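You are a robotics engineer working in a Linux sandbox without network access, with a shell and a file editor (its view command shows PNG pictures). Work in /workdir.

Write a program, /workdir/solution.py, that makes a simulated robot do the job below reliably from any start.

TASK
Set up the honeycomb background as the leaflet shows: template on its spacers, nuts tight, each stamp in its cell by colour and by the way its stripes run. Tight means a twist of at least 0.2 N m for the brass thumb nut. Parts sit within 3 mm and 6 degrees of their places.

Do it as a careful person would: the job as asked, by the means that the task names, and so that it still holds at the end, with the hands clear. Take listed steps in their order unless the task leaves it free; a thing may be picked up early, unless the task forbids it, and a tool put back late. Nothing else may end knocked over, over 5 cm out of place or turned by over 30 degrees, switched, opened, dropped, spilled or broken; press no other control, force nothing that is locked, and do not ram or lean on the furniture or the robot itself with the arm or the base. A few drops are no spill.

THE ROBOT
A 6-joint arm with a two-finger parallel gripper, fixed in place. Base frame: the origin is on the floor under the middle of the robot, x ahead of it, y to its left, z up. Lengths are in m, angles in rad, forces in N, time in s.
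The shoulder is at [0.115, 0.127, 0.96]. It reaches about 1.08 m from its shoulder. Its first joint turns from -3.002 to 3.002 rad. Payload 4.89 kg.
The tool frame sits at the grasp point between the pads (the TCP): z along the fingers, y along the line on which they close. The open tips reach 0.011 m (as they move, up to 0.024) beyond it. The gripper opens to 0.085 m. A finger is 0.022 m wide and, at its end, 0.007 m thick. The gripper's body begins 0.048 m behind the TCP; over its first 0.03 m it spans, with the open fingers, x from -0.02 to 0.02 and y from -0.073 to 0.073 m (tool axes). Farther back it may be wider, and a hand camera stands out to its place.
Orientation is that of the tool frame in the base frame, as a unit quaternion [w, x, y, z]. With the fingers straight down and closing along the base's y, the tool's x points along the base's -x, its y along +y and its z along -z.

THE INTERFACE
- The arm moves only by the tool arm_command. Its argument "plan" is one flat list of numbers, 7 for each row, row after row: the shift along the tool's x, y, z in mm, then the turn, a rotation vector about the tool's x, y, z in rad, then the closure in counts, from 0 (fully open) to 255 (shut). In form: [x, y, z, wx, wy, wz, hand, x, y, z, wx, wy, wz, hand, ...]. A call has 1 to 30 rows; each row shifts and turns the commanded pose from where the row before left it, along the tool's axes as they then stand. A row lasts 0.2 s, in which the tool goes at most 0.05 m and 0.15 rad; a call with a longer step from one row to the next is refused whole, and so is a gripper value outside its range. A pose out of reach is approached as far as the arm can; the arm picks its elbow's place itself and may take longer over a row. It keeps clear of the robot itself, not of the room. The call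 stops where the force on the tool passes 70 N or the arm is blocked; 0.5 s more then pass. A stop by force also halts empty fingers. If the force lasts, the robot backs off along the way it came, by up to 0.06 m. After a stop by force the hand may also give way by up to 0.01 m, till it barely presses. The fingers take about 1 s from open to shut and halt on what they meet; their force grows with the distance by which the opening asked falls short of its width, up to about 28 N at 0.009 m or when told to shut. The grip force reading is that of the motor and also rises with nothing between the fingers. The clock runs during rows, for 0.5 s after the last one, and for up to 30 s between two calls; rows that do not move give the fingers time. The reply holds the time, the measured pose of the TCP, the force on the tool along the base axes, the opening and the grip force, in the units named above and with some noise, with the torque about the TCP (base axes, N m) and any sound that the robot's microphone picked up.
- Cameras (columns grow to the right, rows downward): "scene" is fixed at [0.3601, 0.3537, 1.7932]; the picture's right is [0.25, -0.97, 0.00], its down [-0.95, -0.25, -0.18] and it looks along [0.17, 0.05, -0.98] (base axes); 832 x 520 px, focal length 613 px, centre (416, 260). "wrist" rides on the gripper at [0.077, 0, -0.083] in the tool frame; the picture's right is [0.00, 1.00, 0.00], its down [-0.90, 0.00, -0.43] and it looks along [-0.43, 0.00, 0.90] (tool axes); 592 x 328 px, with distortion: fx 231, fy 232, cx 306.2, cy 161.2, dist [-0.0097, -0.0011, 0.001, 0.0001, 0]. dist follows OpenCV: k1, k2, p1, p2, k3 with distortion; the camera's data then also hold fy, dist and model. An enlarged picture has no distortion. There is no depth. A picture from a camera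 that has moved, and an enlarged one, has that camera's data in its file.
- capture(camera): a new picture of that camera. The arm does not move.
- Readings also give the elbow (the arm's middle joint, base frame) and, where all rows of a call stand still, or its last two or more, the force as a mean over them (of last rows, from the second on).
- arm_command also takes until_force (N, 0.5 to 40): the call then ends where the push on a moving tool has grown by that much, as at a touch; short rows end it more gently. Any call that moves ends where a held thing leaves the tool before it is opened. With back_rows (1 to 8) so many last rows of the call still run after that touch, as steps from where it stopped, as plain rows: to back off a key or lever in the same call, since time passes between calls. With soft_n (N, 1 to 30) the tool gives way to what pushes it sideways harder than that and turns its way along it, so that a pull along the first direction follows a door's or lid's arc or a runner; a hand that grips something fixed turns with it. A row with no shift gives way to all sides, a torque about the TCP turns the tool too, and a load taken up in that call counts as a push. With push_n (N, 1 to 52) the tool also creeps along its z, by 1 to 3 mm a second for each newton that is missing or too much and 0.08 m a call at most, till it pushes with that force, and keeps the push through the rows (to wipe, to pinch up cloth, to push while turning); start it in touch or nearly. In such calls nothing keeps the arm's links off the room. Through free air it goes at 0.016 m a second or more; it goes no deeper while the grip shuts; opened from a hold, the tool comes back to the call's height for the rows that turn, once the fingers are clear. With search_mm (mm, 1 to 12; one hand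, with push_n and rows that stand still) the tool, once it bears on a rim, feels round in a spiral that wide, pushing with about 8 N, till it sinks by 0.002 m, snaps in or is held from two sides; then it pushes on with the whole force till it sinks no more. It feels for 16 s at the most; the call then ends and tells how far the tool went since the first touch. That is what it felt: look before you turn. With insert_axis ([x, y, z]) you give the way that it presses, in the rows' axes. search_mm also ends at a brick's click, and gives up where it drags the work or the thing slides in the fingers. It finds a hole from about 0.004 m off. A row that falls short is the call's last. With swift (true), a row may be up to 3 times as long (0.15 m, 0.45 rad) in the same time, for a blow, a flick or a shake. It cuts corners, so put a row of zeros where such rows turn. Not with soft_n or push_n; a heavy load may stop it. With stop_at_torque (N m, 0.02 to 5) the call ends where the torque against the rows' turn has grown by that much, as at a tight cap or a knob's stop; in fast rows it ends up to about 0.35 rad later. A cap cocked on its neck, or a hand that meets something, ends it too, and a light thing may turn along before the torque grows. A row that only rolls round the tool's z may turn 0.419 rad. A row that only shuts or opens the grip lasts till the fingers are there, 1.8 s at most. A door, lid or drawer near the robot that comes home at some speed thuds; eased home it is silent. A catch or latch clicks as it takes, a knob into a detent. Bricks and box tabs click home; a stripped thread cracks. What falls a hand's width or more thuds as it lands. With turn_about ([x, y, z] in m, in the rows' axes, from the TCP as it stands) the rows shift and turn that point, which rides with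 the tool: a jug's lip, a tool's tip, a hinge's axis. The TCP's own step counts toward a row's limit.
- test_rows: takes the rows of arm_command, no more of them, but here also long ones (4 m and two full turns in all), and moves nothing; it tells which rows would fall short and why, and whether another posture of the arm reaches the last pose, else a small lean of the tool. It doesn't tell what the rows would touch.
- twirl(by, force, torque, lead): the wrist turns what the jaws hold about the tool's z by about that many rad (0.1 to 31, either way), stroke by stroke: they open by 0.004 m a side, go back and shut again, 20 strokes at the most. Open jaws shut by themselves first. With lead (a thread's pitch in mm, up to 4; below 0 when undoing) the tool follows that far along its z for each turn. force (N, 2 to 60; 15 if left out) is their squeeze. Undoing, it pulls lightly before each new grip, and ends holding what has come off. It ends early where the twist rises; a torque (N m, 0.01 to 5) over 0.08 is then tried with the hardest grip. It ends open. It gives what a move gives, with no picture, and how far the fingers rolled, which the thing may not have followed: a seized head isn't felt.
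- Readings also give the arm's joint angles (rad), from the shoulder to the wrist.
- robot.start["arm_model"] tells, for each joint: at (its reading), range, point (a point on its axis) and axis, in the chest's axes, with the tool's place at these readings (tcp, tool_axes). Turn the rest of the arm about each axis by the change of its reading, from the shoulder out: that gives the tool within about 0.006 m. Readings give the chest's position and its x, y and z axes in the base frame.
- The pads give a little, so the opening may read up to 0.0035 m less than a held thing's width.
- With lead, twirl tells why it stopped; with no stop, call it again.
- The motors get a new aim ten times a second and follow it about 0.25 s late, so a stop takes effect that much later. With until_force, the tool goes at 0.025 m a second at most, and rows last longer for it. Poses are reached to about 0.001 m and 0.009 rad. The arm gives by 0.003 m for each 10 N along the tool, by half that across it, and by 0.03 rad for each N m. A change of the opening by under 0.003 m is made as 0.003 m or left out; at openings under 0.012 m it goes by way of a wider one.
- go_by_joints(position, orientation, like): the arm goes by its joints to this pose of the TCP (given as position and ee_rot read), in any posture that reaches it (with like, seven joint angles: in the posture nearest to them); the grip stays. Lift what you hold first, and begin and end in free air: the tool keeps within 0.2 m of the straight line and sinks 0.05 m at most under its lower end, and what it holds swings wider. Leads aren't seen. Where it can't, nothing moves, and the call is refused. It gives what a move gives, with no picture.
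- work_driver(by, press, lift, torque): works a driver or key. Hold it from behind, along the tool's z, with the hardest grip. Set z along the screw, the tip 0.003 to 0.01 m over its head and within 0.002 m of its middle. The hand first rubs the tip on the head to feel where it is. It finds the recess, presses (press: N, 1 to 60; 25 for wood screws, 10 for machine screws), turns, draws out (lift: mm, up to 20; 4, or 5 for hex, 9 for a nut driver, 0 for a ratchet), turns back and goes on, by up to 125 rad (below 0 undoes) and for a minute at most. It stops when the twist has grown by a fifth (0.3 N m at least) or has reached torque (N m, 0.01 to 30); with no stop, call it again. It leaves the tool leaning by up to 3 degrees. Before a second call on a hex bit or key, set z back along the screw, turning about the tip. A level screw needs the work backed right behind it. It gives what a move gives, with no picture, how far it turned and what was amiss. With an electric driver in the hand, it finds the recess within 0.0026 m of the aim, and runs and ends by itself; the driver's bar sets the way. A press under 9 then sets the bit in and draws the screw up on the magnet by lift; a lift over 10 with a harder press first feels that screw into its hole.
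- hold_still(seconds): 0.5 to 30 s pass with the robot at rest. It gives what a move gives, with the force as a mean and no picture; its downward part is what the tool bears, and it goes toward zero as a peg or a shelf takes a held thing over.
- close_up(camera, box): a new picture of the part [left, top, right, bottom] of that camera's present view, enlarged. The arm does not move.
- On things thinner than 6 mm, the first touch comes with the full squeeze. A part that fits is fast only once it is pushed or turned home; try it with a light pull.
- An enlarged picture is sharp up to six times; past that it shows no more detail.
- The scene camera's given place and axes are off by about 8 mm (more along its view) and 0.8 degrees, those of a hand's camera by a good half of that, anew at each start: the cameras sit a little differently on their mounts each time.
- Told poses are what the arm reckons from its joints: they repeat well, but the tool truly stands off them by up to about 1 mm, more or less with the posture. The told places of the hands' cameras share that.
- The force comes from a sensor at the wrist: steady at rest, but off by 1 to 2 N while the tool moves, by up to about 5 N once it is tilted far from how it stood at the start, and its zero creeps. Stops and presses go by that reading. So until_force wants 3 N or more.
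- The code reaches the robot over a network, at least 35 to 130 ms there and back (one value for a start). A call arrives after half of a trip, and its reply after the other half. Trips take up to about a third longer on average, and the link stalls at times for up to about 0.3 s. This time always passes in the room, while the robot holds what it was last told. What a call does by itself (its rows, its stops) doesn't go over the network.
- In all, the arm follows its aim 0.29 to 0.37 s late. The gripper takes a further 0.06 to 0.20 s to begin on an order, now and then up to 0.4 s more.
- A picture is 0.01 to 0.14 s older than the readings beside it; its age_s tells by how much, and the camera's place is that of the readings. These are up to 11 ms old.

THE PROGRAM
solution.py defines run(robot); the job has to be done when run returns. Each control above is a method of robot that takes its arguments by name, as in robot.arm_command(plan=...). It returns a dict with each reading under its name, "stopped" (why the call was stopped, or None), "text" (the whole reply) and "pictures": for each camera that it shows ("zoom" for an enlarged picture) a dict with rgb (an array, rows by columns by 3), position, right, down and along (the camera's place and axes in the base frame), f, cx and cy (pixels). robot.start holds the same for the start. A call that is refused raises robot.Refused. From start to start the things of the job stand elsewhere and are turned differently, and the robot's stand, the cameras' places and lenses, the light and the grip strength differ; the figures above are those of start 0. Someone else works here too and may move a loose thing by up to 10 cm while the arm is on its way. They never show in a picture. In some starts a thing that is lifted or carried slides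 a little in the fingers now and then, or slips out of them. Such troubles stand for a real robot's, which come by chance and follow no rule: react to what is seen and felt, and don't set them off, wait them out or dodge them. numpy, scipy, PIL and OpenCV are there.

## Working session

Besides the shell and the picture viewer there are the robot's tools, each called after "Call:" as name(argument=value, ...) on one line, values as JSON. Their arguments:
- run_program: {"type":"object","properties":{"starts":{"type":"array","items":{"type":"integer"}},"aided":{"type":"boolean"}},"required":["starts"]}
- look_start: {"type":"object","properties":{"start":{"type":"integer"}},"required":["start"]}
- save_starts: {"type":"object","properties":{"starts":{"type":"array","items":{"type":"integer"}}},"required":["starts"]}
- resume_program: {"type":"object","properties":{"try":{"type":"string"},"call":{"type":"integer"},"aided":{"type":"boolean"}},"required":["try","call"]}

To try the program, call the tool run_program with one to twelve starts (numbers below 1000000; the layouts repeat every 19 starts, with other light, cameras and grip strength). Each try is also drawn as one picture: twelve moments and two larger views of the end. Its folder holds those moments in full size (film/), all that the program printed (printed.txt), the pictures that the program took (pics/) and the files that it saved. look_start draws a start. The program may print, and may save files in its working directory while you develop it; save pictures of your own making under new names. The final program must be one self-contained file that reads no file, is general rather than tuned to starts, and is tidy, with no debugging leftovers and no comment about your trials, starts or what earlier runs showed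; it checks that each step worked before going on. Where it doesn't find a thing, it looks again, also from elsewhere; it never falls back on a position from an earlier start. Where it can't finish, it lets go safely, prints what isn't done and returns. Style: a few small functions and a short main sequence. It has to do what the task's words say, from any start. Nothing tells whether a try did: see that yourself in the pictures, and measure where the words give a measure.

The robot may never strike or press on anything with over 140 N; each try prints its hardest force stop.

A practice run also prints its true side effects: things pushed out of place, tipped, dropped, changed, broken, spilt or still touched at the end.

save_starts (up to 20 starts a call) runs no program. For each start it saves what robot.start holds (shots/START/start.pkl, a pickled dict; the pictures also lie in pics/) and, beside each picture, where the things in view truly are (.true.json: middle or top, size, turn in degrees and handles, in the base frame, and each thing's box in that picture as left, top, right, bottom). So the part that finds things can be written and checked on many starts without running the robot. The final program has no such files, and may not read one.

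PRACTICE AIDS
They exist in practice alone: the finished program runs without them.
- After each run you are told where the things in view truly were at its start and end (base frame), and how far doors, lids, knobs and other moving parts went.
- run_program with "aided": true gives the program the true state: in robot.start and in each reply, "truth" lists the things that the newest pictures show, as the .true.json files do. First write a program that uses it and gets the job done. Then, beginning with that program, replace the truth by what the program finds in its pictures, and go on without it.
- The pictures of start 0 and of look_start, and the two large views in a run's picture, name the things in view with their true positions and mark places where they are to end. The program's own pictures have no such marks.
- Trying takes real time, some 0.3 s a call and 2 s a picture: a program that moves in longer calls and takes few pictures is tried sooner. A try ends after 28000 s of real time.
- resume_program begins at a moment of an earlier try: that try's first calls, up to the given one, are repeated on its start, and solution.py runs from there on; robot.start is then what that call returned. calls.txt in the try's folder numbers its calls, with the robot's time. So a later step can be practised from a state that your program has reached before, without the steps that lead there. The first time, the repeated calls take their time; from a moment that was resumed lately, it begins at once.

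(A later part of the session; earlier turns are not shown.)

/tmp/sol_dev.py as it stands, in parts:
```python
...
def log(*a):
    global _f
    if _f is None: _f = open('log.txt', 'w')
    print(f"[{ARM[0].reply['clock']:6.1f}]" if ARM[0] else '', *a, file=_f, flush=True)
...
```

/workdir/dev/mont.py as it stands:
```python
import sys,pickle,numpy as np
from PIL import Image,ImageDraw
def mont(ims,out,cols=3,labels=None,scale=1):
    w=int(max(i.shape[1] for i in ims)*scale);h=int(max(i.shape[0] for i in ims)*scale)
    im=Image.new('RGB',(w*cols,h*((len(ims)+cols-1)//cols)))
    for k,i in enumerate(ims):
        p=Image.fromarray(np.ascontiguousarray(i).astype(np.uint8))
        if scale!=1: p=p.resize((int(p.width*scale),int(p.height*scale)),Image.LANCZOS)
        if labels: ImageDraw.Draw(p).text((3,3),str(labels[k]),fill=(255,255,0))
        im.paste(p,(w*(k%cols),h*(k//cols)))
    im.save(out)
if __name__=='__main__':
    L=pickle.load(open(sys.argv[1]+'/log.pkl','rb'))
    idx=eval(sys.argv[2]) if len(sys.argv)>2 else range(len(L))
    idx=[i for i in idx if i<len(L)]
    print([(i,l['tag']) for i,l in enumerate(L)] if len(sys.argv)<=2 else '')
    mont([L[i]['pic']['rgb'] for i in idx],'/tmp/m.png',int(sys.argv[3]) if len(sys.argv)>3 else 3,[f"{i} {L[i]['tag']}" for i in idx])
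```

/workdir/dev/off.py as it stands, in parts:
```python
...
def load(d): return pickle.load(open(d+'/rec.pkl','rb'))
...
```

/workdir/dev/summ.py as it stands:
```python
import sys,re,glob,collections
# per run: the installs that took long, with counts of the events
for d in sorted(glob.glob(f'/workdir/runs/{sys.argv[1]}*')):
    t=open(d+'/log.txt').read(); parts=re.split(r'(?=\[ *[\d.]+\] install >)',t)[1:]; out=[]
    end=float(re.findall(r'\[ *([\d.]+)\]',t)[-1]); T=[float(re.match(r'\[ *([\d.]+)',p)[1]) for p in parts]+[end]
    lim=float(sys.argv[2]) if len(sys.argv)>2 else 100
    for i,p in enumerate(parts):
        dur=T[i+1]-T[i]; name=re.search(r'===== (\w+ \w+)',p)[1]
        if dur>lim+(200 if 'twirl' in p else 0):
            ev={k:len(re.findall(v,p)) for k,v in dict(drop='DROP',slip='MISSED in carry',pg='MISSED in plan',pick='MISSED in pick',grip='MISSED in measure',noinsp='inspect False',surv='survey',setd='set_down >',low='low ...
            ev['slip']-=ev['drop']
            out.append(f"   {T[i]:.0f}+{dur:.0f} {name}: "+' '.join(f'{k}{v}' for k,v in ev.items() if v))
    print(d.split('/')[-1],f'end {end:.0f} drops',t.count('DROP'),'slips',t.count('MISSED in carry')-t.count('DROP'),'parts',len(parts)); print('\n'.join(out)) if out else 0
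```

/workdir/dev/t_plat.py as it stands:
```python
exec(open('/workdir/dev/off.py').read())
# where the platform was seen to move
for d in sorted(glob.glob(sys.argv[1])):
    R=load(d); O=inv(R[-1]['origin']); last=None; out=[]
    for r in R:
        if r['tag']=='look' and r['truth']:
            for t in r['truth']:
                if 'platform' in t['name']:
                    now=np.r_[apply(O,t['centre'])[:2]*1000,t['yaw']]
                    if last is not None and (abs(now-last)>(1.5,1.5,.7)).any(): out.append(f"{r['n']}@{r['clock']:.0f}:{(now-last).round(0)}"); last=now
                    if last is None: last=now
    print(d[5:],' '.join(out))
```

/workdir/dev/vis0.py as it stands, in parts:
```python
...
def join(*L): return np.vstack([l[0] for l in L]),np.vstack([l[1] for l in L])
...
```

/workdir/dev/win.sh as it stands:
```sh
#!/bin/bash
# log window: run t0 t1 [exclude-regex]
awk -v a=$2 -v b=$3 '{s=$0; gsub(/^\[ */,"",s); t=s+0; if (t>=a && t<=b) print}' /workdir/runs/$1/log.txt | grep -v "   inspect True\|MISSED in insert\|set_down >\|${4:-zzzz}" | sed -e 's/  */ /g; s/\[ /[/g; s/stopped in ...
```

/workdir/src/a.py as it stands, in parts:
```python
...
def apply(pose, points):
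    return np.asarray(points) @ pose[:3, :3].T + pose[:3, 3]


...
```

Call:
run_program(starts=[216,247,250,251,253,255,256,257,258,259,260,264], aided=true)

```text
start 216: the program ran to its end; ended at 1316 s after 511 calls; force stops 0; side effects: none; picture: runs/028_start216/film.png
truly, at the start (base frame, m): honeycomb template middle [0.488, 0.721, 0.761], turned -45.0 degrees; white spacer middle [0.334, 0.601, 0.754], turned -38.0 degrees; white spacer middle [0.412, 0.596, 0.754], turned -7.0 degrees; gold hexagon stamp middle [0.783, 0.411, 0.774], turned 38.0 degrees; copper hexagon stamp middle [0.852, 0.442, 0.774], turned -54.0 degrees; striped hexagon stamp middle [0.806, 0.29, 0.774], turned -45.0 degrees; copper hexagon stamp middle [0.873, 0.327, 0.774], turned 124.0 degrees; gold hexagon stamp middle [0.905, 0.389, 0.774], turned -49.0 degrees; gold hexagon stamp middle [0.945, 0.196, 0.765], turned 125.0 degrees; copper hexagon stamp middle [0.909, 0.286, 0.774], turned -54.0 degrees; striped hexagon stamp middle [0.958, 0.336, 0.774], turned -45.0 degrees; copper hexagon stamp middle [0.739, 0.268, 0.774], turned -170.0 degrees; gold hexagon stamp middle [0.759, 0.331, 0.774], turned -46.0 degrees; brass thumb nut middle [0.428, 0.532, 0.757], turned -104.0 degrees; brass thumb nut middle [0.456, 0.462, 0.757], turned 142.0 degrees
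truly, at the end (base frame, m): honeycomb template middle [0.675, 0.534, 0.774], turned -45.0 degrees; gold hexagon stamp middle [0.689, 0.52, 0.785], turned 14.0 degrees; copper hexagon stamp middle [0.699, 0.559, 0.785], turned -45.0 degrees; striped hexagon stamp middle [0.728, 0.53, 0.785], turned 15.0 degrees; copper hexagon stamp middle [0.633, 0.577, 0.785], turned 135.0 degrees; gold hexagon stamp middle [0.661, 0.548, 0.785], turned -46.0 degrees; gold hexagon stamp middle [0.678, 0.482, 0.785], turned 135.0 degrees; copper hexagon stamp middle [0.651, 0.51, 0.785], turned -45.0 degrees; striped hexagon stamp middle [0.623, 0.539, 0.785], turned -45.0 degrees; copper hexagon stamp middle [0.718, 0.492, 0.785], turned -165.0 degrees; gold hexagon stamp middle [0.671, 0.587, 0.785], turned -46.0 degrees; brass thumb nut middle [0.605, 0.605, 0.786], turned -110.0 degrees; brass thumb nut middle [0.746, 0.463, 0.786], turned 122.0 degrees; stamp platform middle [0.675, 0.534, 0.77], turned -45.0 degrees; green project board middle [0.644, 0.502, 0.748], turned -45.0 degrees; honeycomb leaflet middle [0.917, 0.677, 0.873], turned -41.0 degrees

start 247: the program ran to its end; ended at 1076 s after 446 calls; force stops 0; side effects: none; picture: runs/028_start247/film.png
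truly, at the start (base frame, m): honeycomb template middle [0.382, 0.686, 0.761], turned -45.0 degrees; white spacer middle [0.223, 0.612, 0.754], turned 73.0 degrees; white spacer middle [0.233, 0.545, 0.754], turned 137.0 degrees; gold hexagon stamp middle [0.697, 0.357, 0.774], turned -40.0 degrees; copper hexagon stamp middle [0.746, 0.407, 0.774], turned -54.0 degrees; striped hexagon stamp middle [0.7, 0.255, 0.774], turned -45.0 degrees; copper hexagon stamp middle [0.75, 0.304, 0.774], turned -33.0 degrees; gold hexagon stamp middle [0.799, 0.354, 0.774], turned -49.0 degrees; gold hexagon stamp middle [0.753, 0.202, 0.774], turned -40.0 degrees; copper hexagon stamp middle [0.814, 0.233, 0.774], turned -39.0 degrees; striped hexagon stamp middle [0.852, 0.301, 0.774], turned -45.0 degrees; copper hexagon stamp middle [0.606, 0.204, 0.774], turned 53.0 degrees; gold hexagon stamp middle [0.647, 0.308, 0.774], turned -49.0 degrees; brass thumb nut middle [0.355, 0.571, 0.757], turned 96.0 degrees; brass thumb nut middle [0.355, 0.393, 0.753], turned 126.0 degrees; green project board middle [0.537, 0.467, 0.748], turned -45.0 degrees
truly, at the end (base frame, m): honeycomb template middle [0.569, 0.499, 0.774], turned -45.0 degrees; gold hexagon stamp middle [0.555, 0.513, 0.785], turned -45.0 degrees; copper hexagon stamp middle [0.527, 0.541, 0.785], turned -45.0 degrees; striped hexagon stamp middle [0.621, 0.495, 0.785], turned 15.0 degrees; copper hexagon stamp middle [0.593, 0.523, 0.785], turned -45.0 degrees; gold hexagon stamp middle [0.573, 0.446, 0.785], turned -45.0 degrees; gold hexagon stamp middle [0.583, 0.484, 0.785], turned -45.0 degrees; copper hexagon stamp middle [0.612, 0.456, 0.785], turned -45.0 degrees; striped hexagon stamp middle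 [0.516, 0.503, 0.785], turned -45.0 degrees; copper hexagon stamp middle [0.545, 0.475, 0.785], turned 76.0 degrees; gold hexagon stamp middle [0.565, 0.552, 0.785], turned -45.0 degrees; brass thumb nut middle [0.499, 0.569, 0.786], turned 71.0 degrees; brass thumb nut middle [0.64, 0.428, 0.786], turned 123.0 degrees; stamp platform middle [0.569, 0.499, 0.77], turned -45.0 degrees; green project board middle [0.537, 0.467, 0.748], turned -45.0 degrees; honeycomb leaflet middle [0.775, 0.709, 0.873], turned -50.0 degrees

start 250: the program ran to its end; ended at 1266 s after 511 calls; force stops 0; side effects: none; picture: runs/028_start250/film.png
truly, at the start (base frame, m): honeycomb template middle [0.346, 0.863, 0.761], turned -45.0 degrees; white spacer middle [0.142, 0.75, 0.749], turned 142.0 degrees; white spacer middle [0.231, 0.776, 0.754], turned 70.0 degrees; gold hexagon stamp middle [0.661, 0.534, 0.774], turned -40.0 degrees; copper hexagon stamp middle [0.694, 0.605, 0.774], turned 20.0 degrees; striped hexagon stamp middle [0.665, 0.431, 0.774], turned -45.0 degrees; copper hexagon stamp middle [0.714, 0.481, 0.774], turned -33.0 degrees; gold hexagon stamp middle [0.764, 0.53, 0.774], turned -49.0 degrees; gold hexagon stamp middle [0.852, 0.354, 0.765], turned -104.0 degrees; copper hexagon stamp middle [0.776, 0.405, 0.774], turned 62.0 degrees; striped hexagon stamp middle [0.817, 0.477, 0.774], turned -45.0 degrees; copper hexagon stamp middle [0.561, 0.402, 0.774], turned -136.0 degrees; gold hexagon stamp middle [0.63, 0.484, 0.774], turned 130.0 degrees; brass thumb nut middle [0.231, 0.661, 0.753], turned -40.0 degrees; brass thumb nut middle [0.366, 0.616, 0.757], turned 123.0 degrees; green project board middle [0.502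, 0.643, 0.748], turned -45.0 degrees
truly, at the end (base frame, m): honeycomb template middle [0.534, 0.676, 0.774], turned -45.0 degrees; white spacer middle [0.604, 0.605, 0.765], turned 64.0 degrees; gold hexagon stamp middle [0.53, 0.728, 0.785], turned -44.0 degrees; copper hexagon stamp middle [0.576, 0.633, 0.785], turned 16.0 degrees; striped hexagon stamp middle [0.482, 0.679, 0.785], turned -45.0 degrees; copper hexagon stamp middle [0.559, 0.7, 0.785], turned -43.0 degrees; gold hexagon stamp middle [0.52, 0.69, 0.785], turned -45.0 degrees; gold hexagon stamp middle [0.538, 0.623, 0.785], turned -104.0 degrees; copper hexagon stamp middle [0.492, 0.718, 0.785], turned 76.0 degrees; striped hexagon stamp middle [0.587, 0.672, 0.785], turned 15.0 degrees; copper hexagon stamp middle [0.509, 0.651, 0.785], turned -105.0 degrees; gold hexagon stamp middle [0.548, 0.662, 0.785], turned 135.0 degrees; brass thumb nut middle [0.463, 0.746, 0.786], turned -87.0 degrees; brass thumb nut middle [0.605, 0.605, 0.786], turned 107.0 degrees; stamp platform middle [0.534, 0.675, 0.77], turned -45.0 degrees; green project board middle [0.502, 0.644, 0.748], turned -45.0 degrees

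start 251: the program ran to its end; ended at 1126 s after 460 calls; force stops 0; side effects: none; picture: runs/028_start251/film.png
truly, at the start (base frame, m): honeycomb template middle [0.382, 0.686, 0.761], turned -45.0 degrees; white spacer middle [0.261, 0.619, 0.754], turned -101.0 degrees; white spacer middle [0.247, 0.549, 0.754], turned -4.0 degrees; gold hexagon stamp middle [0.697, 0.357, 0.774], turned -40.0 degrees; copper hexagon stamp middle [0.74, 0.444, 0.774], turned 125.0 degrees; striped hexagon stamp middle [0.7, 0.255, 0.774], turned -45.0 degrees; copper hexagon stamp middle [0.75, 0.304, 0.774], turned -33.0 degrees; gold hexagon stamp middle [0.799, 0.354, 0.774], turned -49.0 degrees; gold hexagon stamp middle [0.872, 0.179, 0.765], turned 20.0 degrees; copper hexagon stamp middle [0.803, 0.251, 0.774], turned -54.0 degrees; striped hexagon stamp middle [0.852, 0.301, 0.774], turned -45.0 degrees; copper hexagon stamp middle [0.631, 0.224, 0.774], turned -18.0 degrees; gold hexagon stamp middle [0.647, 0.308, 0.774], turned -49.0 degrees; brass thumb nut middle [0.281, 0.478, 0.752], turned 14.0 degrees; brass thumb nut middle [0.385, 0.46, 0.757], turned -118.0 degrees
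truly, at the end (base frame, m): honeycomb template middle [0.57, 0.499, 0.774], turned -45.0 degrees; gold hexagon stamp middle [0.555, 0.513, 0.785], turned -45.0 degrees; copper hexagon stamp middle [0.595, 0.523, 0.785], turned 135.0 degrees; striped hexagon stamp middle [0.622, 0.495, 0.785], turned 14.0 degrees; copper hexagon stamp middle [0.527, 0.541, 0.785], turned -44.0 degrees; gold hexagon stamp middle [0.584, 0.485, 0.785], turned -46.0 degrees; gold hexagon stamp middle [0.573, 0.446, 0.785], turned 15.0 degrees; copper hexagon stamp middle [0.612, 0.456, 0.785], turned -45.0 degrees; striped hexagon stamp middle [0.516, 0.503, 0.785], turned -46.0 degrees; copper hexagon stamp middle [0.545, 0.474, 0.785], turned -44.0 degrees; gold hexagon stamp middle [0.565, 0.552, 0.785], turned -45.0 degrees; brass thumb nut middle [0.64, 0.428, 0.786], turned 34.0 degrees; brass thumb nut middle [0.499, 0.569, 0.786], turned -141.0 degrees; stamp platform middle [0.569, 0.499, 0.77], turned -45.0 degrees; green project board middle [0.537, 0.467, 0.748], turned -45.0 degrees; honeycomb leaflet middle [0.759, 0.726, 0.873], turned -58.0 degrees

start 253: the program ran to its end; ended at 1046 s after 426 calls; force stops 0; side effects: none; picture: runs/028_start253/film.png
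truly, at the start (base frame, m): honeycomb template middle [0.346, 0.721, 0.761], turned -45.0 degrees; white spacer middle [0.177, 0.651, 0.754], turned 7.0 degrees; white spacer middle [0.194, 0.581, 0.754], turned -123.0 degrees; gold hexagon stamp middle [0.661, 0.392, 0.774], turned -40.0 degrees; copper hexagon stamp middle [0.728, 0.444, 0.774], turned 27.0 degrees; striped hexagon stamp middle [0.654, 0.278, 0.774], turned 164.0 degrees; copper hexagon stamp middle [0.714, 0.339, 0.774], turned -33.0 degrees; gold hexagon stamp middle [0.764, 0.389, 0.774], turned -49.0 degrees; gold hexagon stamp middle [0.791, 0.21, 0.769], turned -93.0 degrees; copper hexagon stamp middle [0.767, 0.286, 0.774], turned -54.0 degrees; striped hexagon stamp middle [0.817, 0.336, 0.774], turned -45.0 degrees; copper hexagon stamp middle [0.508, 0.276, 0.774], turned 115.0 degrees; gold hexagon stamp middle [0.622, 0.335, 0.774], turned 27.0 degrees; brass thumb nut middle [0.322, 0.526, 0.757], turned 40.0 degrees; brass thumb nut middle [0.402, 0.432, 0.757], turned 59.0 degrees
truly, at the end (base frame, m): honeycomb template middle [0.534, 0.534, 0.774], turned -45.0 degrees; white spacer middle [0.605, 0.463, 0.765], turned 17.0 degrees; gold hexagon stamp middle [0.537, 0.482, 0.785], turned -44.0 degrees; copper hexagon stamp middle [0.576, 0.492, 0.785], turned 14.0 degrees; striped hexagon stamp middle [0.481, 0.538, 0.785], turned 135.0 degrees; copper hexagon stamp middle [0.558, 0.559, 0.785], turned -45.0 degrees; gold hexagon stamp middle [0.548, 0.52, 0.785], turned -45.0 degrees; gold hexagon stamp middle [0.52, 0.549, 0.785], turned -45.0 degrees; copper hexagon stamp middle [0.491, 0.577, 0.785], turned -46.0 degrees; striped hexagon stamp middle [0.586,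 0.531, 0.785], turned 15.0 degrees; copper hexagon stamp middle [0.51, 0.51, 0.785], turned 134.0 degrees; gold hexagon stamp middle [0.53, 0.587, 0.785], turned 15.0 degrees; brass thumb nut middle [0.463, 0.605, 0.786], turned 39.0 degrees; brass thumb nut middle [0.605, 0.463, 0.786], turned 57.0 degrees; stamp platform middle [0.534, 0.534, 0.77], turned -45.0 degrees; green project board middle [0.502, 0.502, 0.748], turned -45.0 degrees

start 255: the program ran to its end; ended at 1104 s after 463 calls; force stops 0; side effects: none; picture: runs/028_start255/film.png
truly, at the start (base frame, m): honeycomb template middle [0.311, 0.827, 0.761], turned -45.0 degrees; white spacer middle [0.138, 0.801, 0.754], turned 153.0 degrees; white spacer middle [0.194, 0.698, 0.754], turned 69.0 degrees; gold hexagon stamp middle [0.626, 0.499, 0.774], turned -40.0 degrees; copper hexagon stamp middle [0.697, 0.551, 0.774], turned 99.0 degrees; striped hexagon stamp middle [0.612, 0.378, 0.774], turned 102.0 degrees; copper hexagon stamp middle [0.665, 0.43, 0.774], turned -136.0 degrees; gold hexagon stamp middle [0.728, 0.495, 0.774], turned -49.0 degrees; gold hexagon stamp middle [0.785, 0.295, 0.765], turned -129.0 degrees; copper hexagon stamp middle [0.732, 0.392, 0.774], turned -54.0 degrees; striped hexagon stamp middle [0.781, 0.442, 0.774], turned -45.0 degrees; copper hexagon stamp middle [0.472, 0.38, 0.774], turned -4.0 degrees; gold hexagon stamp middle [0.552, 0.469, 0.774], turned -132.0 degrees; brass thumb nut middle [0.213, 0.607, 0.753], turned -52.0 degrees; brass thumb nut middle [0.301, 0.655, 0.757], turned 91.0 degrees; green project board middle [0.467, 0.608, 0.748], turned -45.0 degrees
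truly, at the end (base frame, m): honeycomb template middle [0.499, 0.64, 0.774], turned -45.0 degrees; white spacer middle [0.569, 0.569, 0.765], turned 154.0 degrees; gold hexagon stamp middle [0.512, 0.626, 0.785], turned -44.0 degrees; copper hexagon stamp middle [0.541, 0.598, 0.785], turned 136.0 degrees; striped hexagon stamp middle [0.551, 0.636, 0.785], turned 15.0 degrees; copper hexagon stamp middle [0.523, 0.665, 0.785], turned -166.0 degrees; gold hexagon stamp middle [0.484, 0.655, 0.785], turned -45.0 degrees; gold hexagon stamp middle [0.502, 0.587, 0.785], turned -105.0 degrees; copper hexagon stamp middle [0.456, 0.683, 0.785], turned -45.0 degrees; striped hexagon stamp middle [0.446, 0.645, 0.785], turned -45.0 degrees; copper hexagon stamp middle [0.474, 0.616, 0.785], turned 15.0 degrees; gold hexagon stamp middle [0.495, 0.693, 0.785], turned -105.0 degrees; brass thumb nut middle [0.428, 0.711, 0.786], turned -23.0 degrees; brass thumb nut middle [0.569, 0.569, 0.786], turned 99.0 degrees; stamp platform middle [0.499, 0.64, 0.77], turned -45.0 degrees; green project board middle [0.467, 0.608, 0.748], turned -45.0 degrees

start 256: the program ran to its end; ended at 1191 s after 458 calls; force stops 0; side effects: none; picture: runs/028_start256/film.png
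truly, at the start (base frame, m): honeycomb template middle [0.311, 0.827, 0.761], turned -45.0 degrees; white spacer middle [0.093, 0.761, 0.754], turned 0.0 degrees; white spacer middle [0.216, 0.725, 0.754], turned -45.0 degrees; gold hexagon stamp middle [0.626, 0.499, 0.774], turned -40.0 degrees; copper hexagon stamp middle [0.659, 0.571, 0.774], turned 102.0 degrees; striped hexagon stamp middle [0.629, 0.396, 0.774], turned -45.0 degrees; copper hexagon stamp middle [0.679, 0.445, 0.774], turned -33.0 degrees; gold hexagon stamp middle [0.728, 0.495, 0.774], turned -49.0 degrees; gold hexagon stamp middle [0.701, 0.26, 0.769], turned 6.0 degrees; copper hexagon stamp middle [0.732, 0.392, 0.774], turned -54.0 degrees; striped hexagon stamp middle [0.781, 0.442, 0.774], turned -45.0 degrees; copper hexagon stamp middle [0.466, 0.418, 0.774], turned 13.0 degrees; gold hexagon stamp middle [0.576, 0.449, 0.774], turned -49.0 degrees; brass thumb nut middle [0.182, 0.661, 0.757], turned -132.0 degrees; brass thumb nut middle [0.267, 0.657, 0.757], turned -152.0 degrees
truly, at the end (base frame, m): honeycomb template middle [0.499, 0.64, 0.774], turned -45.0 degrees; gold hexagon stamp middle [0.484, 0.654, 0.785], turned -45.0 degrees; copper hexagon stamp middle [0.523, 0.664, 0.785], turned 75.0 degrees; striped hexagon stamp middle [0.552, 0.636, 0.785], turned 13.0 degrees; copper hexagon stamp middle [0.457, 0.683, 0.785], turned -45.0 degrees; gold hexagon stamp middle [0.513, 0.625, 0.785], turned -44.0 degrees; gold hexagon stamp middle [0.502, 0.587, 0.785], turned 74.0 degrees; copper hexagon stamp middle [0.541, 0.597, 0.785], turned -45.0 degrees; striped hexagon stamp middle [0.446, 0.644, 0.785], turned -46.0 degrees; copper hexagon stamp middle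 [0.474, 0.615, 0.785], turned 15.0 degrees; gold hexagon stamp middle [0.495, 0.693, 0.785], turned -45.0 degrees; brass thumb nut middle [0.569, 0.569, 0.786], turned -148.0 degrees; brass thumb nut middle [0.428, 0.711, 0.786], turned -137.0 degrees; stamp platform middle [0.499, 0.64, 0.77], turned -45.0 degrees; green project board middle [0.467, 0.608, 0.748], turned -45.0 degrees; honeycomb leaflet middle [0.693, 0.814, 0.873], turned -44.0 degrees

start 257: the program ran to its end; ended at 1298 s after 448 calls; force stops 0; side effects: none; picture: runs/028_start257/film.png
truly, at the start (base frame, m): honeycomb template middle [0.346, 0.721, 0.761], turned -45.0 degrees; white spacer middle [0.167, 0.584, 0.749], turned -32.0 degrees; white spacer middle [0.26, 0.571, 0.754], turned 9.0 degrees; gold hexagon stamp middle [0.661, 0.392, 0.774], turned -40.0 degrees; copper hexagon stamp middle [0.717, 0.468, 0.774], turned -19.0 degrees; striped hexagon stamp middle [0.623, 0.268, 0.774], turned 44.0 degrees; copper hexagon stamp middle [0.715, 0.327, 0.774], turned 58.0 degrees; gold hexagon stamp middle [0.764, 0.366, 0.774], turned -161.0 degrees; gold hexagon stamp middle [0.857, 0.216, 0.765], turned 48.0 degrees; copper hexagon stamp middle [0.767, 0.286, 0.774], turned -54.0 degrees; striped hexagon stamp middle [0.817, 0.336, 0.774], turned -45.0 degrees; copper hexagon stamp middle [0.529, 0.218, 0.769], turned -10.0 degrees; gold hexagon stamp middle [0.612, 0.343, 0.774], turned -49.0 degrees; brass thumb nut middle [0.24, 0.517, 0.75], turned 111.0 degrees; brass thumb nut middle [0.32, 0.452, 0.757], turned 60.0 degrees; green project board middle [0.502, 0.502, 0.748], turned -45.0 degrees
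truly, at the end (base frame, m): honeycomb template middle [0.534, 0.533, 0.774], turned -45.0 degrees; gold hexagon stamp middle [0.538, 0.481, 0.785], turned -44.0 degrees; copper hexagon stamp middle [0.576, 0.491, 0.785], turned -45.0 degrees; striped hexagon stamp middle [0.481, 0.538, 0.785], turned 135.0 degrees; copper hexagon stamp middle [0.559, 0.557, 0.785], turned 75.0 degrees; gold hexagon stamp middle [0.548, 0.519, 0.785], turned -166.0 degrees; gold hexagon stamp middle [0.52, 0.547, 0.785], turned 14.0 degrees; copper hexagon stamp middle [0.492, 0.576, 0.785], turned -45.0 degrees; striped hexagon stamp middle [0.587, 0.53, 0.785], turned 14.0 degrees; copper hexagon stamp middle [0.51, 0.509, 0.785], turned -46.0 degrees; gold hexagon stamp middle [0.531, 0.586, 0.785], turned -46.0 degrees; brass thumb nut middle [0.463, 0.605, 0.786], turned 94.0 degrees; brass thumb nut middle [0.605, 0.463, 0.786], turned 44.0 degrees; stamp platform middle [0.534, 0.534, 0.77], turned -45.0 degrees; green project board middle [0.502, 0.502, 0.748], turned -45.0 degrees; honeycomb leaflet middle [0.733, 0.744, 0.873], turned -55.0 degrees

start 258: the program ran to its end; ended at 1638 s after 504 calls; force stops 0; side effects: none; picture: runs/028_start258/film.png
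truly, at the start (base frame, m): honeycomb template middle [0.417, 0.651, 0.761], turned -45.0 degrees; white spacer middle [0.258, 0.61, 0.754], turned 1.0 degrees; white spacer middle [0.273, 0.522, 0.754], turned -77.0 degrees; gold hexagon stamp middle [0.74, 0.354, 0.774], turned -150.0 degrees; copper hexagon stamp middle [0.785, 0.396, 0.774], turned -14.0 degrees; striped hexagon stamp middle [0.729, 0.19, 0.774], turned -86.0 degrees; copper hexagon stamp middle [0.785, 0.269, 0.774], turned -33.0 degrees; gold hexagon stamp middle [0.834, 0.318, 0.774], turned -49.0 degrees; gold hexagon stamp middle [0.848, 0.125, 0.769], turned -94.0 degrees; copper hexagon stamp middle [0.853, 0.216, 0.774], turned -36.0 degrees; striped hexagon stamp middle [0.887, 0.265, 0.774], turned -45.0 degrees; copper hexagon stamp middle [0.642, 0.154, 0.774], turned -52.0 degrees; gold hexagon stamp middle [0.682, 0.272, 0.774], turned -49.0 degrees; brass thumb nut middle [0.323, 0.429, 0.749], turned -117.0 degrees; brass thumb nut middle [0.379, 0.371, 0.748], turned 141.0 degrees; green project board middle [0.573, 0.431, 0.748], turned -45.0 degrees
truly, at the end (base frame, m): honeycomb template middle [0.604, 0.464, 0.774], turned -45.0 degrees; gold hexagon stamp middle [0.618, 0.449, 0.785], turned -164.0 degrees; copper hexagon stamp middle [0.629, 0.488, 0.785], turned -45.0 degrees; striped hexagon stamp middle [0.657, 0.459, 0.785], turned -165.0 degrees; copper hexagon stamp middle [0.562, 0.506, 0.785], turned -44.0 degrees; gold hexagon stamp middle [0.59, 0.478, 0.785], turned -45.0 degrees; gold hexagon stamp middle [0.608, 0.411, 0.785], turned -45.0 degrees; copper hexagon stamp middle [0.58, 0.439, 0.785], turned -44.0 degrees; striped hexagon stamp middle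 [0.551, 0.467, 0.785], turned -45.0 degrees; copper hexagon stamp middle [0.646, 0.421, 0.785], turned -46.0 degrees; gold hexagon stamp middle [0.6, 0.516, 0.785], turned -46.0 degrees; brass thumb nut middle [0.675, 0.392, 0.786], turned -145.0 degrees; brass thumb nut middle [0.534, 0.534, 0.786], turned 110.0 degrees; stamp platform middle [0.605, 0.463, 0.77], turned -45.0 degrees; green project board middle [0.573, 0.431, 0.748], turned -45.0 degrees; honeycomb leaflet middle [0.833, 0.676, 0.873], turned -43.0 degrees

start 259: the program ran to its end; ended at 1385 s after 524 calls; force stops 0; side effects: none; picture: runs/028_start259/film.png
truly, at the start (base frame, m): honeycomb template middle [0.488, 0.792, 0.761], turned -45.0 degrees; white spacer middle [0.308, 0.688, 0.754], turned -9.0 degrees; white spacer middle [0.371, 0.617, 0.754], turned 27.0 degrees; gold hexagon stamp middle [0.803, 0.463, 0.774], turned -40.0 degrees; copper hexagon stamp middle [0.852, 0.513, 0.774], turned -54.0 degrees; striped hexagon stamp middle [0.831, 0.353, 0.774], turned 149.0 degrees; copper hexagon stamp middle [0.856, 0.41, 0.774], turned -33.0 degrees; gold hexagon stamp middle [0.905, 0.46, 0.774], turned -49.0 degrees; gold hexagon stamp middle [0.921, 0.244, 0.765], turned -156.0 degrees; copper hexagon stamp middle [0.893, 0.333, 0.774], turned 27.0 degrees; striped hexagon stamp middle [0.948, 0.402, 0.774], turned 29.0 degrees; copper hexagon stamp middle [0.65, 0.309, 0.769], turned -119.0 degrees; gold hexagon stamp middle [0.753, 0.414, 0.774], turned -49.0 degrees; brass thumb nut middle [0.43, 0.621, 0.757], turned 50.0 degrees; brass thumb nut middle [0.478, 0.494, 0.752], turned -69.0 degrees
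truly, at the end (base frame, m): honeycomb template middle [0.676, 0.605, 0.774], turned -45.0 degrees; gold hexagon stamp middle [0.661, 0.619, 0.785], turned -45.0 degrees; copper hexagon stamp middle [0.7, 0.629, 0.785], turned -45.0 degrees; striped hexagon stamp middle [0.728, 0.601, 0.785], turned -165.0 degrees; copper hexagon stamp middle [0.633, 0.648, 0.785], turned -45.0 degrees; gold hexagon stamp middle [0.689, 0.591, 0.785], turned -45.0 degrees; gold hexagon stamp middle [0.679, 0.552, 0.785], turned -164.0 degrees; copper hexagon stamp middle [0.718, 0.563, 0.785], turned 15.0 degrees; striped hexagon stamp middle [0.623, 0.609, 0.785], turned -45.0 degrees; copper hexagon stamp middle [0.651, 0.581, 0.785], turned -105.0 degrees; gold hexagon stamp middle [0.671, 0.658, 0.785], turned -45.0 degrees; brass thumb nut middle [0.605, 0.675, 0.786], turned 36.0 degrees; brass thumb nut middle [0.746, 0.534, 0.786], turned -42.0 degrees; stamp platform middle [0.675, 0.605, 0.77], turned -45.0 degrees; green project board middle [0.644, 0.573, 0.748], turned -45.0 degrees; honeycomb leaflet middle [0.859, 0.827, 0.873], turned -58.0 degrees

start 260: the program ran to its end; ended at 1270 s after 542 calls; force stops 0; side effects: none; picture: runs/028_start260/film.png
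truly, at the start (base frame, m): honeycomb template middle [0.382, 0.827, 0.761], turned -45.0 degrees; white spacer middle [0.175, 0.72, 0.749], turned -44.0 degrees; white spacer middle [0.233, 0.664, 0.745], turned 101.0 degrees; gold hexagon stamp middle [0.679, 0.513, 0.774], turned 177.0 degrees; copper hexagon stamp middle [0.735, 0.578, 0.774], turned -174.0 degrees; striped hexagon stamp middle [0.7, 0.396, 0.774], turned -45.0 degrees; copper hexagon stamp middle [0.75, 0.445, 0.774], turned -33.0 degrees; gold hexagon stamp middle [0.799, 0.495, 0.774], turned -49.0 degrees; gold hexagon stamp middle [0.733, 0.304, 0.774], turned 172.0 degrees; copper hexagon stamp middle [0.803, 0.392, 0.774], turned -54.0 degrees; striped hexagon stamp middle [0.852, 0.442, 0.774], turned -45.0 degrees; copper hexagon stamp middle [0.547, 0.371, 0.774], turned 55.0 degrees; gold hexagon stamp middle [0.651, 0.436, 0.774], turned 131.0 degrees; brass thumb nut middle [0.31, 0.694, 0.757], turned 85.0 degrees; brass thumb nut middle [0.29, 0.601, 0.753], turned -41.0 degrees
truly, at the end (base frame, m): honeycomb template middle [0.569, 0.64, 0.774], turned -45.0 degrees; gold hexagon stamp middle [0.565, 0.693, 0.785], turned -165.0 degrees; copper hexagon stamp middle [0.594, 0.665, 0.785], turned -166.0 degrees; striped hexagon stamp middle [0.622, 0.636, 0.785], turned 15.0 degrees; copper hexagon stamp middle [0.545, 0.616, 0.785], turned 15.0 degrees; gold hexagon stamp middle [0.572, 0.588, 0.785], turned -46.0 degrees; gold hexagon stamp middle [0.583, 0.626, 0.785], turned -167.0 degrees; copper hexagon stamp middle [0.611, 0.598, 0.785], turned -45.0 degrees; striped hexagon stamp middle [0.516, 0.644, 0.785], turned -45.0 degrees; copper hexagon stamp middle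 [0.527, 0.682, 0.785], turned 75.0 degrees; gold hexagon stamp middle [0.555, 0.654, 0.785], turned 135.0 degrees; brass thumb nut middle [0.499, 0.711, 0.786], turned 70.0 degrees; brass thumb nut middle [0.64, 0.569, 0.786], turned -143.0 degrees; stamp platform middle [0.569, 0.64, 0.77], turned -45.0 degrees; green project board middle [0.537, 0.608, 0.748], turned -45.0 degrees; honeycomb leaflet middle [0.695, 0.923, 0.873], turned -30.0 degrees

start 264: the program ran to its end; ended at 1375 s after 511 calls; force stops 0; side effects: none; picture: runs/028_start264/film.png
truly, at the start (base frame, m): honeycomb template middle [0.417, 0.651, 0.761], turned -45.0 degrees; white spacer middle [0.194, 0.59, 0.754], turned 67.0 degrees; white spacer middle [0.247, 0.51, 0.749], turned -169.0 degrees; gold hexagon stamp middle [0.75, 0.342, 0.774], turned 178.0 degrees; copper hexagon stamp middle [0.774, 0.406, 0.774], turned -47.0 degrees; striped hexagon stamp middle [0.735, 0.219, 0.774], turned -45.0 degrees; copper hexagon stamp middle [0.785, 0.269, 0.774], turned -33.0 degrees; gold hexagon stamp middle [0.832, 0.329, 0.774], turned -102.0 degrees; gold hexagon stamp middle [0.839, 0.121, 0.769], turned 73.0 degrees; copper hexagon stamp middle [0.838, 0.216, 0.774], turned -54.0 degrees; striped hexagon stamp middle [0.887, 0.265, 0.774], turned -45.0 degrees; copper hexagon stamp middle [0.564, 0.216, 0.774], turned 99.0 degrees; gold hexagon stamp middle [0.672, 0.3, 0.774], turned 108.0 degrees; brass thumb nut middle [0.293, 0.466, 0.752], turned 18.0 degrees; brass thumb nut middle [0.39, 0.383, 0.757], turned 142.0 degrees; green project board middle [0.573, 0.431, 0.748], turned -45.0 degrees
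truly, at the end (base frame, m): honeycomb template middle [0.605, 0.463, 0.774], turned -45.0 degrees; gold hexagon stamp middle [0.619, 0.448, 0.785], turned -164.0 degrees; copper hexagon stamp middle [0.581, 0.438, 0.785], turned 16.0 degrees; striped hexagon stamp middle [0.658, 0.459, 0.785], turned 15.0 degrees; copper hexagon stamp middle [0.563, 0.505, 0.785], turned -45.0 degrees; gold hexagon stamp middle [0.591, 0.477, 0.785], turned -105.0 degrees; gold hexagon stamp middle [0.609, 0.41, 0.785], turned 134.0 degrees; copper hexagon stamp middle [0.647, 0.42, 0.785], turned -45.0 degrees; striped hexagon stamp middle [0.552, 0.466, 0.785], turned -46.0 degrees; copper hexagon stamp middle [0.63, 0.487, 0.785], turned 75.0 degrees; gold hexagon stamp middle [0.601, 0.516, 0.785], turned 135.0 degrees; brass thumb nut middle [0.534, 0.534, 0.786], turned 9.0 degrees; brass thumb nut middle [0.675, 0.392, 0.786], turned 133.0 degrees; stamp platform middle [0.605, 0.463, 0.77], turned -45.0 degrees; green project board middle [0.573, 0.431, 0.748], turned -45.0 degrees; honeycomb leaflet middle [0.792, 0.681, 0.873], turned -57.0 degrees
```

```bash
cd /workdir; ls runs/028_start258; cat runs/028_*/printed.txt | head; python dev/summ.py 028 100; for s in 216 247 258; do grep twirl runs/028_start$s/log.txt | sed 's/  */ /g' | cut -c1-250; echo; done
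```

```text
calls.txt
film
film.png
log.txt
pics
printed.txt
rec.pkl
solution.py
028_start216 end 1316 drops 0 slips 1 parts 15
   178+372 gold thumb: surv1
028_start247 end 1076 drops 0 slips 0 parts 15
028_start250 end 1266 drops 0 slips 2 parts 15
028_start251 end 1126 drops 0 slips 0 parts 15
028_start253 end 1046 drops 0 slips 0 parts 15
028_start255 end 1104 drops 0 slips 0 parts 15
028_start256 end 1191 drops 0 slips 0 parts 15
   411+317 gold thumb: surv1
028_start257 end 1298 drops 0 slips 0 parts 15
   187+417 gold thumb: surv1
028_start258 end 1638 drops 0 slips 2 parts 15
   185+461 gold thumb: surv1
   646+485 gold thumb: surv1
028_start259 end 1385 drops 0 slips 2 parts 15
   177+321 gold thumb: surv1
   498+381 gold thumb: slip1 surv5
   1040+108 gold stamp: slip1 surv3 setd1
028_start260 end 1270 drops 0 slips 1 parts 15
   442+316 gold thumb: pick1 surv3 setd1
028_start264 end 1375 drops 0 slips 0 parts 15
   168+342 gold thumb: surv1
   510+324 gold thumb: surv1
   1214+106 copper stamp: surv10 setd1
[ 231.9] twirl {'by': 20, 'torque': 0.35, 'lead': 1.25} None [-0.5, -0.8, -0.1] [0.12, -0.06, 0.01] [0.605, 0.6059, 0.8073] 0.0391 ['fingers rolled: 18.5']
[ 303.8] twirl {'by': 20, 'torque': 0.35, 'lead': 1.25} None [-0.3, -0.1, -0.4] [0.01, -0.02, 0.01] [0.6046, 0.6053, 0.8065] 0.0415 ['fingers rolled: 18.5']
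[ 376.0] twirl {'by': 20, 'torque': 0.35, 'lead': 1.25} it turns too hard, or the strokes slip, at about 0.29 N m [-0.3, -0.3, 0.0] [0.03, -0.04, 0.01] [0.6048, 0.6059, 0.8099] 0.0412 ['fingers rolled: 5.236']
[ 413.7] twirl {'by': 20, 'torque': 0.35, 'lead': 1.25} None [-0.3, -0.5, -0.3] [0.06, -0.03, 0.0] [0.6049, 0.6058, 0.8093] 0.0412 ['fingers rolled: 12.217']
[ 489.3] twirl {'by': 20, 'torque': 0.3, 'lead': 1.25} the twist at the wrist rose to the torque asked for [-0.4, -0.1, -0.2] [0.0, -0.05, 0.0] [0.6049, 0.6057, 0.8089] 0.0409 ['fingers rolled: 0.14']
[ 503.4] twirl {'by': 20, 'torque': 0.3, 'lead': 1.25} the twist at the wrist rose to the torque asked for [-0.3, 0.1, 0.1] [-0.03, -0.02, 0.01] [0.6047, 0.6058, 0.81] 0.0415 ['fingers rolled: 4.817']
[ 606.2] twirl {'by': 20, 'torque': 0.35, 'lead': 1.25} None [0.0, 0.3, -0.1] [-0.05, 0.01, 0.0] [0.746, 0.4639, 0.8071] 0.0412 ['fingers rolled: 18.675']
[ 677.0] twirl {'by': 20, 'torque': 0.35, 'lead': 1.25} None [-0.2, -0.1, 0.1] [-0.01, -0.01, 0.0] [0.7462, 0.4635, 0.8065] 0.0415 ['fingers rolled: 18.675']
[ 749.0] twirl {'by': 20, 'torque': 0.35, 'lead': 1.25} the twist at the wrist rose to the torque asked for [-0.1, -0.5, 0.1] [0.05, -0.01, 0.0] [0.7459, 0.4641, 0.8108] 0.0397 ['fingers rolled: 3.543']
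[ 778.8] twirl {'by': 20, 'torque': 0.35, 'lead': 1.25} the twist at the wrist rose to the torque asked for [-0.2, -0.1, -0.3] [0.0, -0.01, 0.0] [0.746, 0.4644, 0.81] 0.0409 ['fingers rolled: 1.676']

[ 205.0] twirl {'by': 20, 'torque': 0.35, 'lead': 1.25} None [0.1, -0.1, 0.4] [0.0, 0.0, 0.01] [0.4986, 0.5693, 0.8075] 0.0392 ['fingers rolled: 18.326']
[ 274.7] twirl {'by': 20, 'torque': 0.35, 'lead': 1.25} None [-0.4, 0.2, 0.2] [-0.02, -0.08, 0.0] [0.4986, 0.5694, 0.8059] 0.0404 ['fingers rolled: 18.326']
[ 344.9] twirl {'by': 20, 'torque': 0.35, 'lead': 1.25} the twist at the wrist rose to the torque asked for [0.0, 0.2, 0.5] [-0.01, -0.02, -0.01] [0.4975, 0.5698, 0.8095] 0.0404 ['fingers rolled: 1.379']
[ 363.2] twirl {'by': 20, 'torque': 0.35, 'lead': 1.25} the twist at the wrist rose to the torque asked for [-0.3, 0.2, 0.2] [-0.03, -0.05, 0.0] [0.4985, 0.5694, 0.8097] 0.0404 ['fingers rolled: 0.14']
[ 487.4] twirl {'by': 20, 'torque': 0.35, 'lead': 1.25} None [-0.3, 0.1, 0.2] [-0.03, -0.06, 0.0] [0.6402, 0.4279, 0.8068] 0.0408 ['fingers rolled: 18.675']
[ 558.2] twirl {'by': 20, 'torque': 0.35, 'lead': 1.25} None [-0.7, 0.0, 0.1] [-0.01, -0.14, 0.02] [0.64, 0.4278, 0.8051] 0.0412 ['fingers rolled: 18.675']
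[ 629.8] twirl {'by': 20, 'torque': 0.35, 'lead': 1.25} the twist at the wrist rose to the torque asked for [-0.4, -0.1, 0.0] [0.03, -0.09, -0.01] [0.6399, 0.4279, 0.8093] 0.0404 ['fingers rolled: 0.314']
[ 644.9] twirl {'by': 20, 'torque': 0.35, 'lead': 1.25} the twist at the wrist rose to the torque asked for [-0.6, 0.1, 0.0] [-0.04, -0.1, -0.01] [0.6398, 0.4278, 0.8093] 0.0408 ['fingers rolled: 0.0']

[ 238.8] twirl {'by': 20, 'torque': 0.35, 'lead': 1.25} None [0.2, -0.3, -0.8] [0.03, 0.05, 0.02] [0.5348, 0.5337, 0.8057] 0.0403 ['fingers rolled: 18.5']
[ 312.1] twirl {'by': 20, 'torque': 0.35, 'lead': 1.25} None [0.3, -0.7, -0.6] [0.08, 0.06, 0.01] [0.535, 0.5337, 0.805] 0.041 ['fingers rolled: 18.5']
[ 383.2] twirl {'by': 20, 'torque': 0.35, 'lead': 1.25} None [0.3, 0.1, -0.4] [-0.01, 0.06, -0.01] [0.535, 0.534, 0.8069] 0.041 ['fingers rolled: 10.594']
[ 452.1] twirl {'by': 20, 'torque': 0.35, 'lead': 1.25} the twist at the wrist rose to the torque asked for [0.3, -0.5, -0.6] [0.07, 0.06, 0.0] [0.5347, 0.5339, 0.8084] 0.041 ['fingers rolled: 6.423']
[ 515.1] twirl {'by': 20, 'torque': 0.3, 'lead': 1.25} None [0.3, 0.0, -1.4] [0.0, 0.07, 0.01] [0.5356, 0.5324, 0.8087] 0.0403 ['fingers rolled: 12.235']
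[ 588.2] twirl {'by': 20, 'torque': 0.3, 'lead': 1.25} the twist at the wrist rose to the torque asked for [-0.1, -0.1, -0.7] [0.0, 0.01, 0.0] [0.5356, 0.5342, 0.808] 0.0407 ['fingers rolled: 7.418']
[ 726.8] twirl {'by': 20, 'torque': 0.35, 'lead': 1.25} None [0.2, 0.2, -0.4] [-0.02, 0.08, 0.0] [0.6768, 0.3924, 0.8061] 0.0403 ['fingers rolled: 18.675']
[ 799.0] twirl {'by': 20, 'torque': 0.35, 'lead': 1.25} None [0.6, 0.1, -1.0] [-0.01, 0.11, 0.01] [0.6766, 0.3921, 0.8064] 0.0407 ['fingers rolled: 18.675']
[ 870.8] twirl {'by': 20, 'torque': 0.35, 'lead': 1.25} None [-0.3, 0.0, -1.1] [0.01, -0.02, 0.01] [0.6768, 0.3929, 0.8092] 0.0418 ['fingers rolled: 15.533']
[ 951.9] twirl {'by': 20, 'torque': 0.35, 'lead': 1.25} None [0.6, 0.1, -1.7] [-0.02, 0.12, 0.0] [0.6768, 0.3927, 0.8076] 0.0407 ['fingers rolled: 15.551']
[1026.5] twirl {'by': 20, 'torque': 0.3, 'lead': 1.25} the twist at the wrist rose to the torque asked for [-0.4, -0.1, -0.8] [0.02, -0.02, 0.01] [0.6761, 0.3922, 0.8082] 0.0407 ['fingers rolled: 4.904']
[1091.7] twirl {'by': 20, 'torque': 0.3, 'lead': 1.25} the twist at the wrist rose to the torque asked for [0.1, -0.1, -1.2] [0.03, 0.05, 0.01] [0.6761, 0.3921, 0.8092] 0.0407 ['fingers rolled: 4.294']
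```

```bash
cd /workdir; python - <<'E'
import re,glob
for d in sorted(glob.glob('runs/028*')):
    t=open(d+'/log.txt').read(); out=[]
    for p in re.split(r'install >',t):
        l=re.findall(r"twirl \{'by': 20, 'torque': ([\d.]+), 'lead': 1.25\} (.*?) \[.*rolled: ([\d.]+)",p)
        if l: out.append(' '.join(f"{a[1:]}{'-' if b=='None' else '!' if 'torque' in b else '('+b[-9:-4]+')'}{float(c):.0f}" for a,b,c in l))
    print(d[-3:],' | '.join(out))
E
bash dev/win.sh 028_start264 1210 1325 "send\|fit " 130; grep -c "out of reach" runs/028*/log.txt | grep -v ":0"; OMP_NUM_THREADS=1 python dev/t_plat.py 'runs/028*' | awk 'NF>1'
```

```text
216 .35-18 .35-18 .35( 0.29)5 .35-12 .3!0 .3!5 | .35-19 .35-19 .35!4 .35!2
247 .35-18 .35-18 .35!1 .35!0 | .35-19 .35-19 .35!0 .35!0
250 .35-18 .35-18 .35!1 .35!0 | .35-18 .35-18 .35!1 .35!0
251 .35-18 .35-18 .35!1 .35!0 | .35-19 .35-19 .35!1 .35!0
253 .35-18 .35-18 .35!1 .35!0 | .35-19 .35-19 .35!1 .35!0
255 .35-18 .35-18 .35!2 .35!1 | .35-18 .35-18 .35!1 .35!0
256 .35-18 .35-18 .35!3 .35!0 | .35-18 .35-18 .35!1 .35-15 .3!0
257 .35-18 .35-18 .35!7 .35-10 .3!9 | .35-19 .35-19 .35!5 .35!4
258 .35-18 .35-18 .35-11 .35!6 .3-12 .3!7 | .35-19 .35-19 .35-16 .35-16 .3!5 .3!4
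259 .35-18 .35-18 .35!2 .35-13 .3!0 | .35-19 .35-19 .35-13 .35!5 .3!0
260 .35-18 .35-18 .35!1 .35!0 | .35-18 .35-18 .35!1 .35!0
264 .35-18 .35-18 .35!4 .35-12 .3!3 | .35-19 .35-19 .35!1 .35-10 .3!0
[1214.5] seated True
[1214.5] install > ===== copper stamp [0.5 -34.8 0. ]
[1219.8] survey 116 x 0.38 spin 0 
[1222.7] survey 117 x 0.28 spin 0 1.7@(27,-129)
[1225.8] survey 118 x 0.14 spin 0 1.8@(21,-129)
[1228.9] survey 119 x 0 spin 0 2.1@(16,-127)
[1232.0] survey 120 x -0.14 spin 0 2.2@(11,-127) 3.4@(3,-161)
[1235.1] survey 121 x -0.28 spin 0 
[1238.0] survey 122 x -0.38 spin 0 
[1244.1] survey 123 x 0.38 spin 0 
[1247.1] survey 124 x 0.28 spin 0 1.7@(27,-129)
[1252.3] bp [125, 126] 0.64 at [9. -164.1 6.5] tilt 89.4
[1252.3] pg tool [19.3 -115.4 16.9] [-81. 772. 198.] held [28.3 0. 42.2] lean 45
[1272.0] pick w 0.0147 err [-0.1 -0.2 0.7 -1.2 -2.3 2.5]
[1283.0] set_down near [20. -148. 0.]
[1287.6] survey 128 x 0 spin 0 0.2@(19,-150)
[1291.8] bp [129, 130] 0.83 at [19.3 -149.5 -10.6] tilt 0.5
[1291.8] pg tool [19.4 -149.9 43.4] [-3. -8. 224.] held [0. 0. 54.] lean 0
[1302.5] pick w 0.0147 err [0.5 -0.5 0.8 1.2 -4.1 4.7]
[1308.2] bp [132] 0.90 at [1.7 -34.7 32.7] tilt 0.5 off [-0. 0.4 0.3 1.3 -7.2 7.7]
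[1312.6] lower True foot [0.3 -0.1 -0.1]
[1320.0] seated True
[1320.0] install > ===== gold stamp [40.5 -34.9 0. ]
[1323.9] survey 135 x 0 spin 0 
runs/028_start250/log.txt:3
runs/028_start257/log.txt:1
runs/028_start259/log.txt:1
runs/028_start260/log.txt:1
runs/028_start264/log.txt:1
```

```bash
cd /workdir; cat > dev/t_track.py <<'E'
exec(open('/workdir/dev/off.py').read())
# first sighting of things at new places
R=load('runs/'+sys.argv[1]); O=inv(R[-1]['origin']); seen=[]
for t in R[-1]['things']:
    if sys.argv[2] in t['name']: p=apply(O,t['centre'])*1000; seen.append(p); print('start',p.round())
for r in R:
    if r['tag']=='look' and r['truth']:
        for t in r['truth']:
            if sys.argv[2] in t['name']:
                p=apply(O,t['centre'])*1000
                if all(norm(p-q)>3 for q in seen): seen.append(p); print(r['n'],r['who'],r['clock'],p.round())
E
OMP_NUM_THREADS=1 python dev/t_track.py 028_start264 copper; grep -n "install >\|MISSED\|set_down near" runs/028_start264/log.txt | cut -c1-90
```

```text
start [160.  79.  15.]
start [264. -10.  15.]
start [339. -10.  15.]
start [ 146. -203.   15.]
66 measure_grip 905.9 [ 1. 25. 51.]
67 survey 928.2 [  14. -140.    7.]
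71 measure_grip 951.4 [ 0. 34. 58.]
72 stereo 960.9 [ 1. 35. 26.]
85 measure_grip 1033.6 [-59.   0.  59.]
86 stereo 1043.1 [-59.   0.  26.]
106 measure_grip 1156.8 [61.  0. 58.]
107 stereo 1166.1 [60. -0. 26.]
128 survey 1287.6 [  19. -149.   15.]
132 measure_grip 1308.2 [  1. -34.  59.]
133 stereo 1317.7 [  1. -34.  26.]
3:[  26.6] install > ===== white spacer [-100.    0.    0.]
15:[  72.3] install > ===== white spacer [100.   0.   0.]
27:[ 119.5] install > ===== pink template [ 0.  0. 10.]
39:[ 167.5] install > ===== gold thumb nut [-100.    0.   18.]
61:[ 509.7] install > ===== gold thumb nut [100.   0.  18.]
84:[ 833.5] install > ===== gold stamp [-39.3  34.6   0. ]
96:[ 875.5] install > ===== copper stamp [ 0.7 34.5  0. ]
108:[ 905.9]   MISSED in measure_grip line 857 w 0.0147
109:[ 905.9]   MISSED in insert line 857 w 0.0147
112:[ 922.8]   set_down near [   0. -148.    0.]
123:[ 963.2] install > ===== teal stamp [40.7 34.4  0. ]
134:[1003.9] install > ===== copper stamp [-59.4   0.1   0. ]
145:[1045.4] install > ===== gold stamp [-19.4  -0.1   0. ]
156:[1088.1] install > ===== gold stamp [20.6 -0.2  0. ]
167:[1128.6] install > ===== copper stamp [60.6 -0.3  0. ]
178:[1169.3] install > ===== teal stamp [-39.5 -34.6   0. ]
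189:[1214.5] install > ===== copper stamp [  0.5 -34.8   0. ]
206:[1283.0]   set_down near [  20. -148.    0.]
217:[1320.0] install > ===== gold stamp [ 40.5 -34.9   0. ]
```

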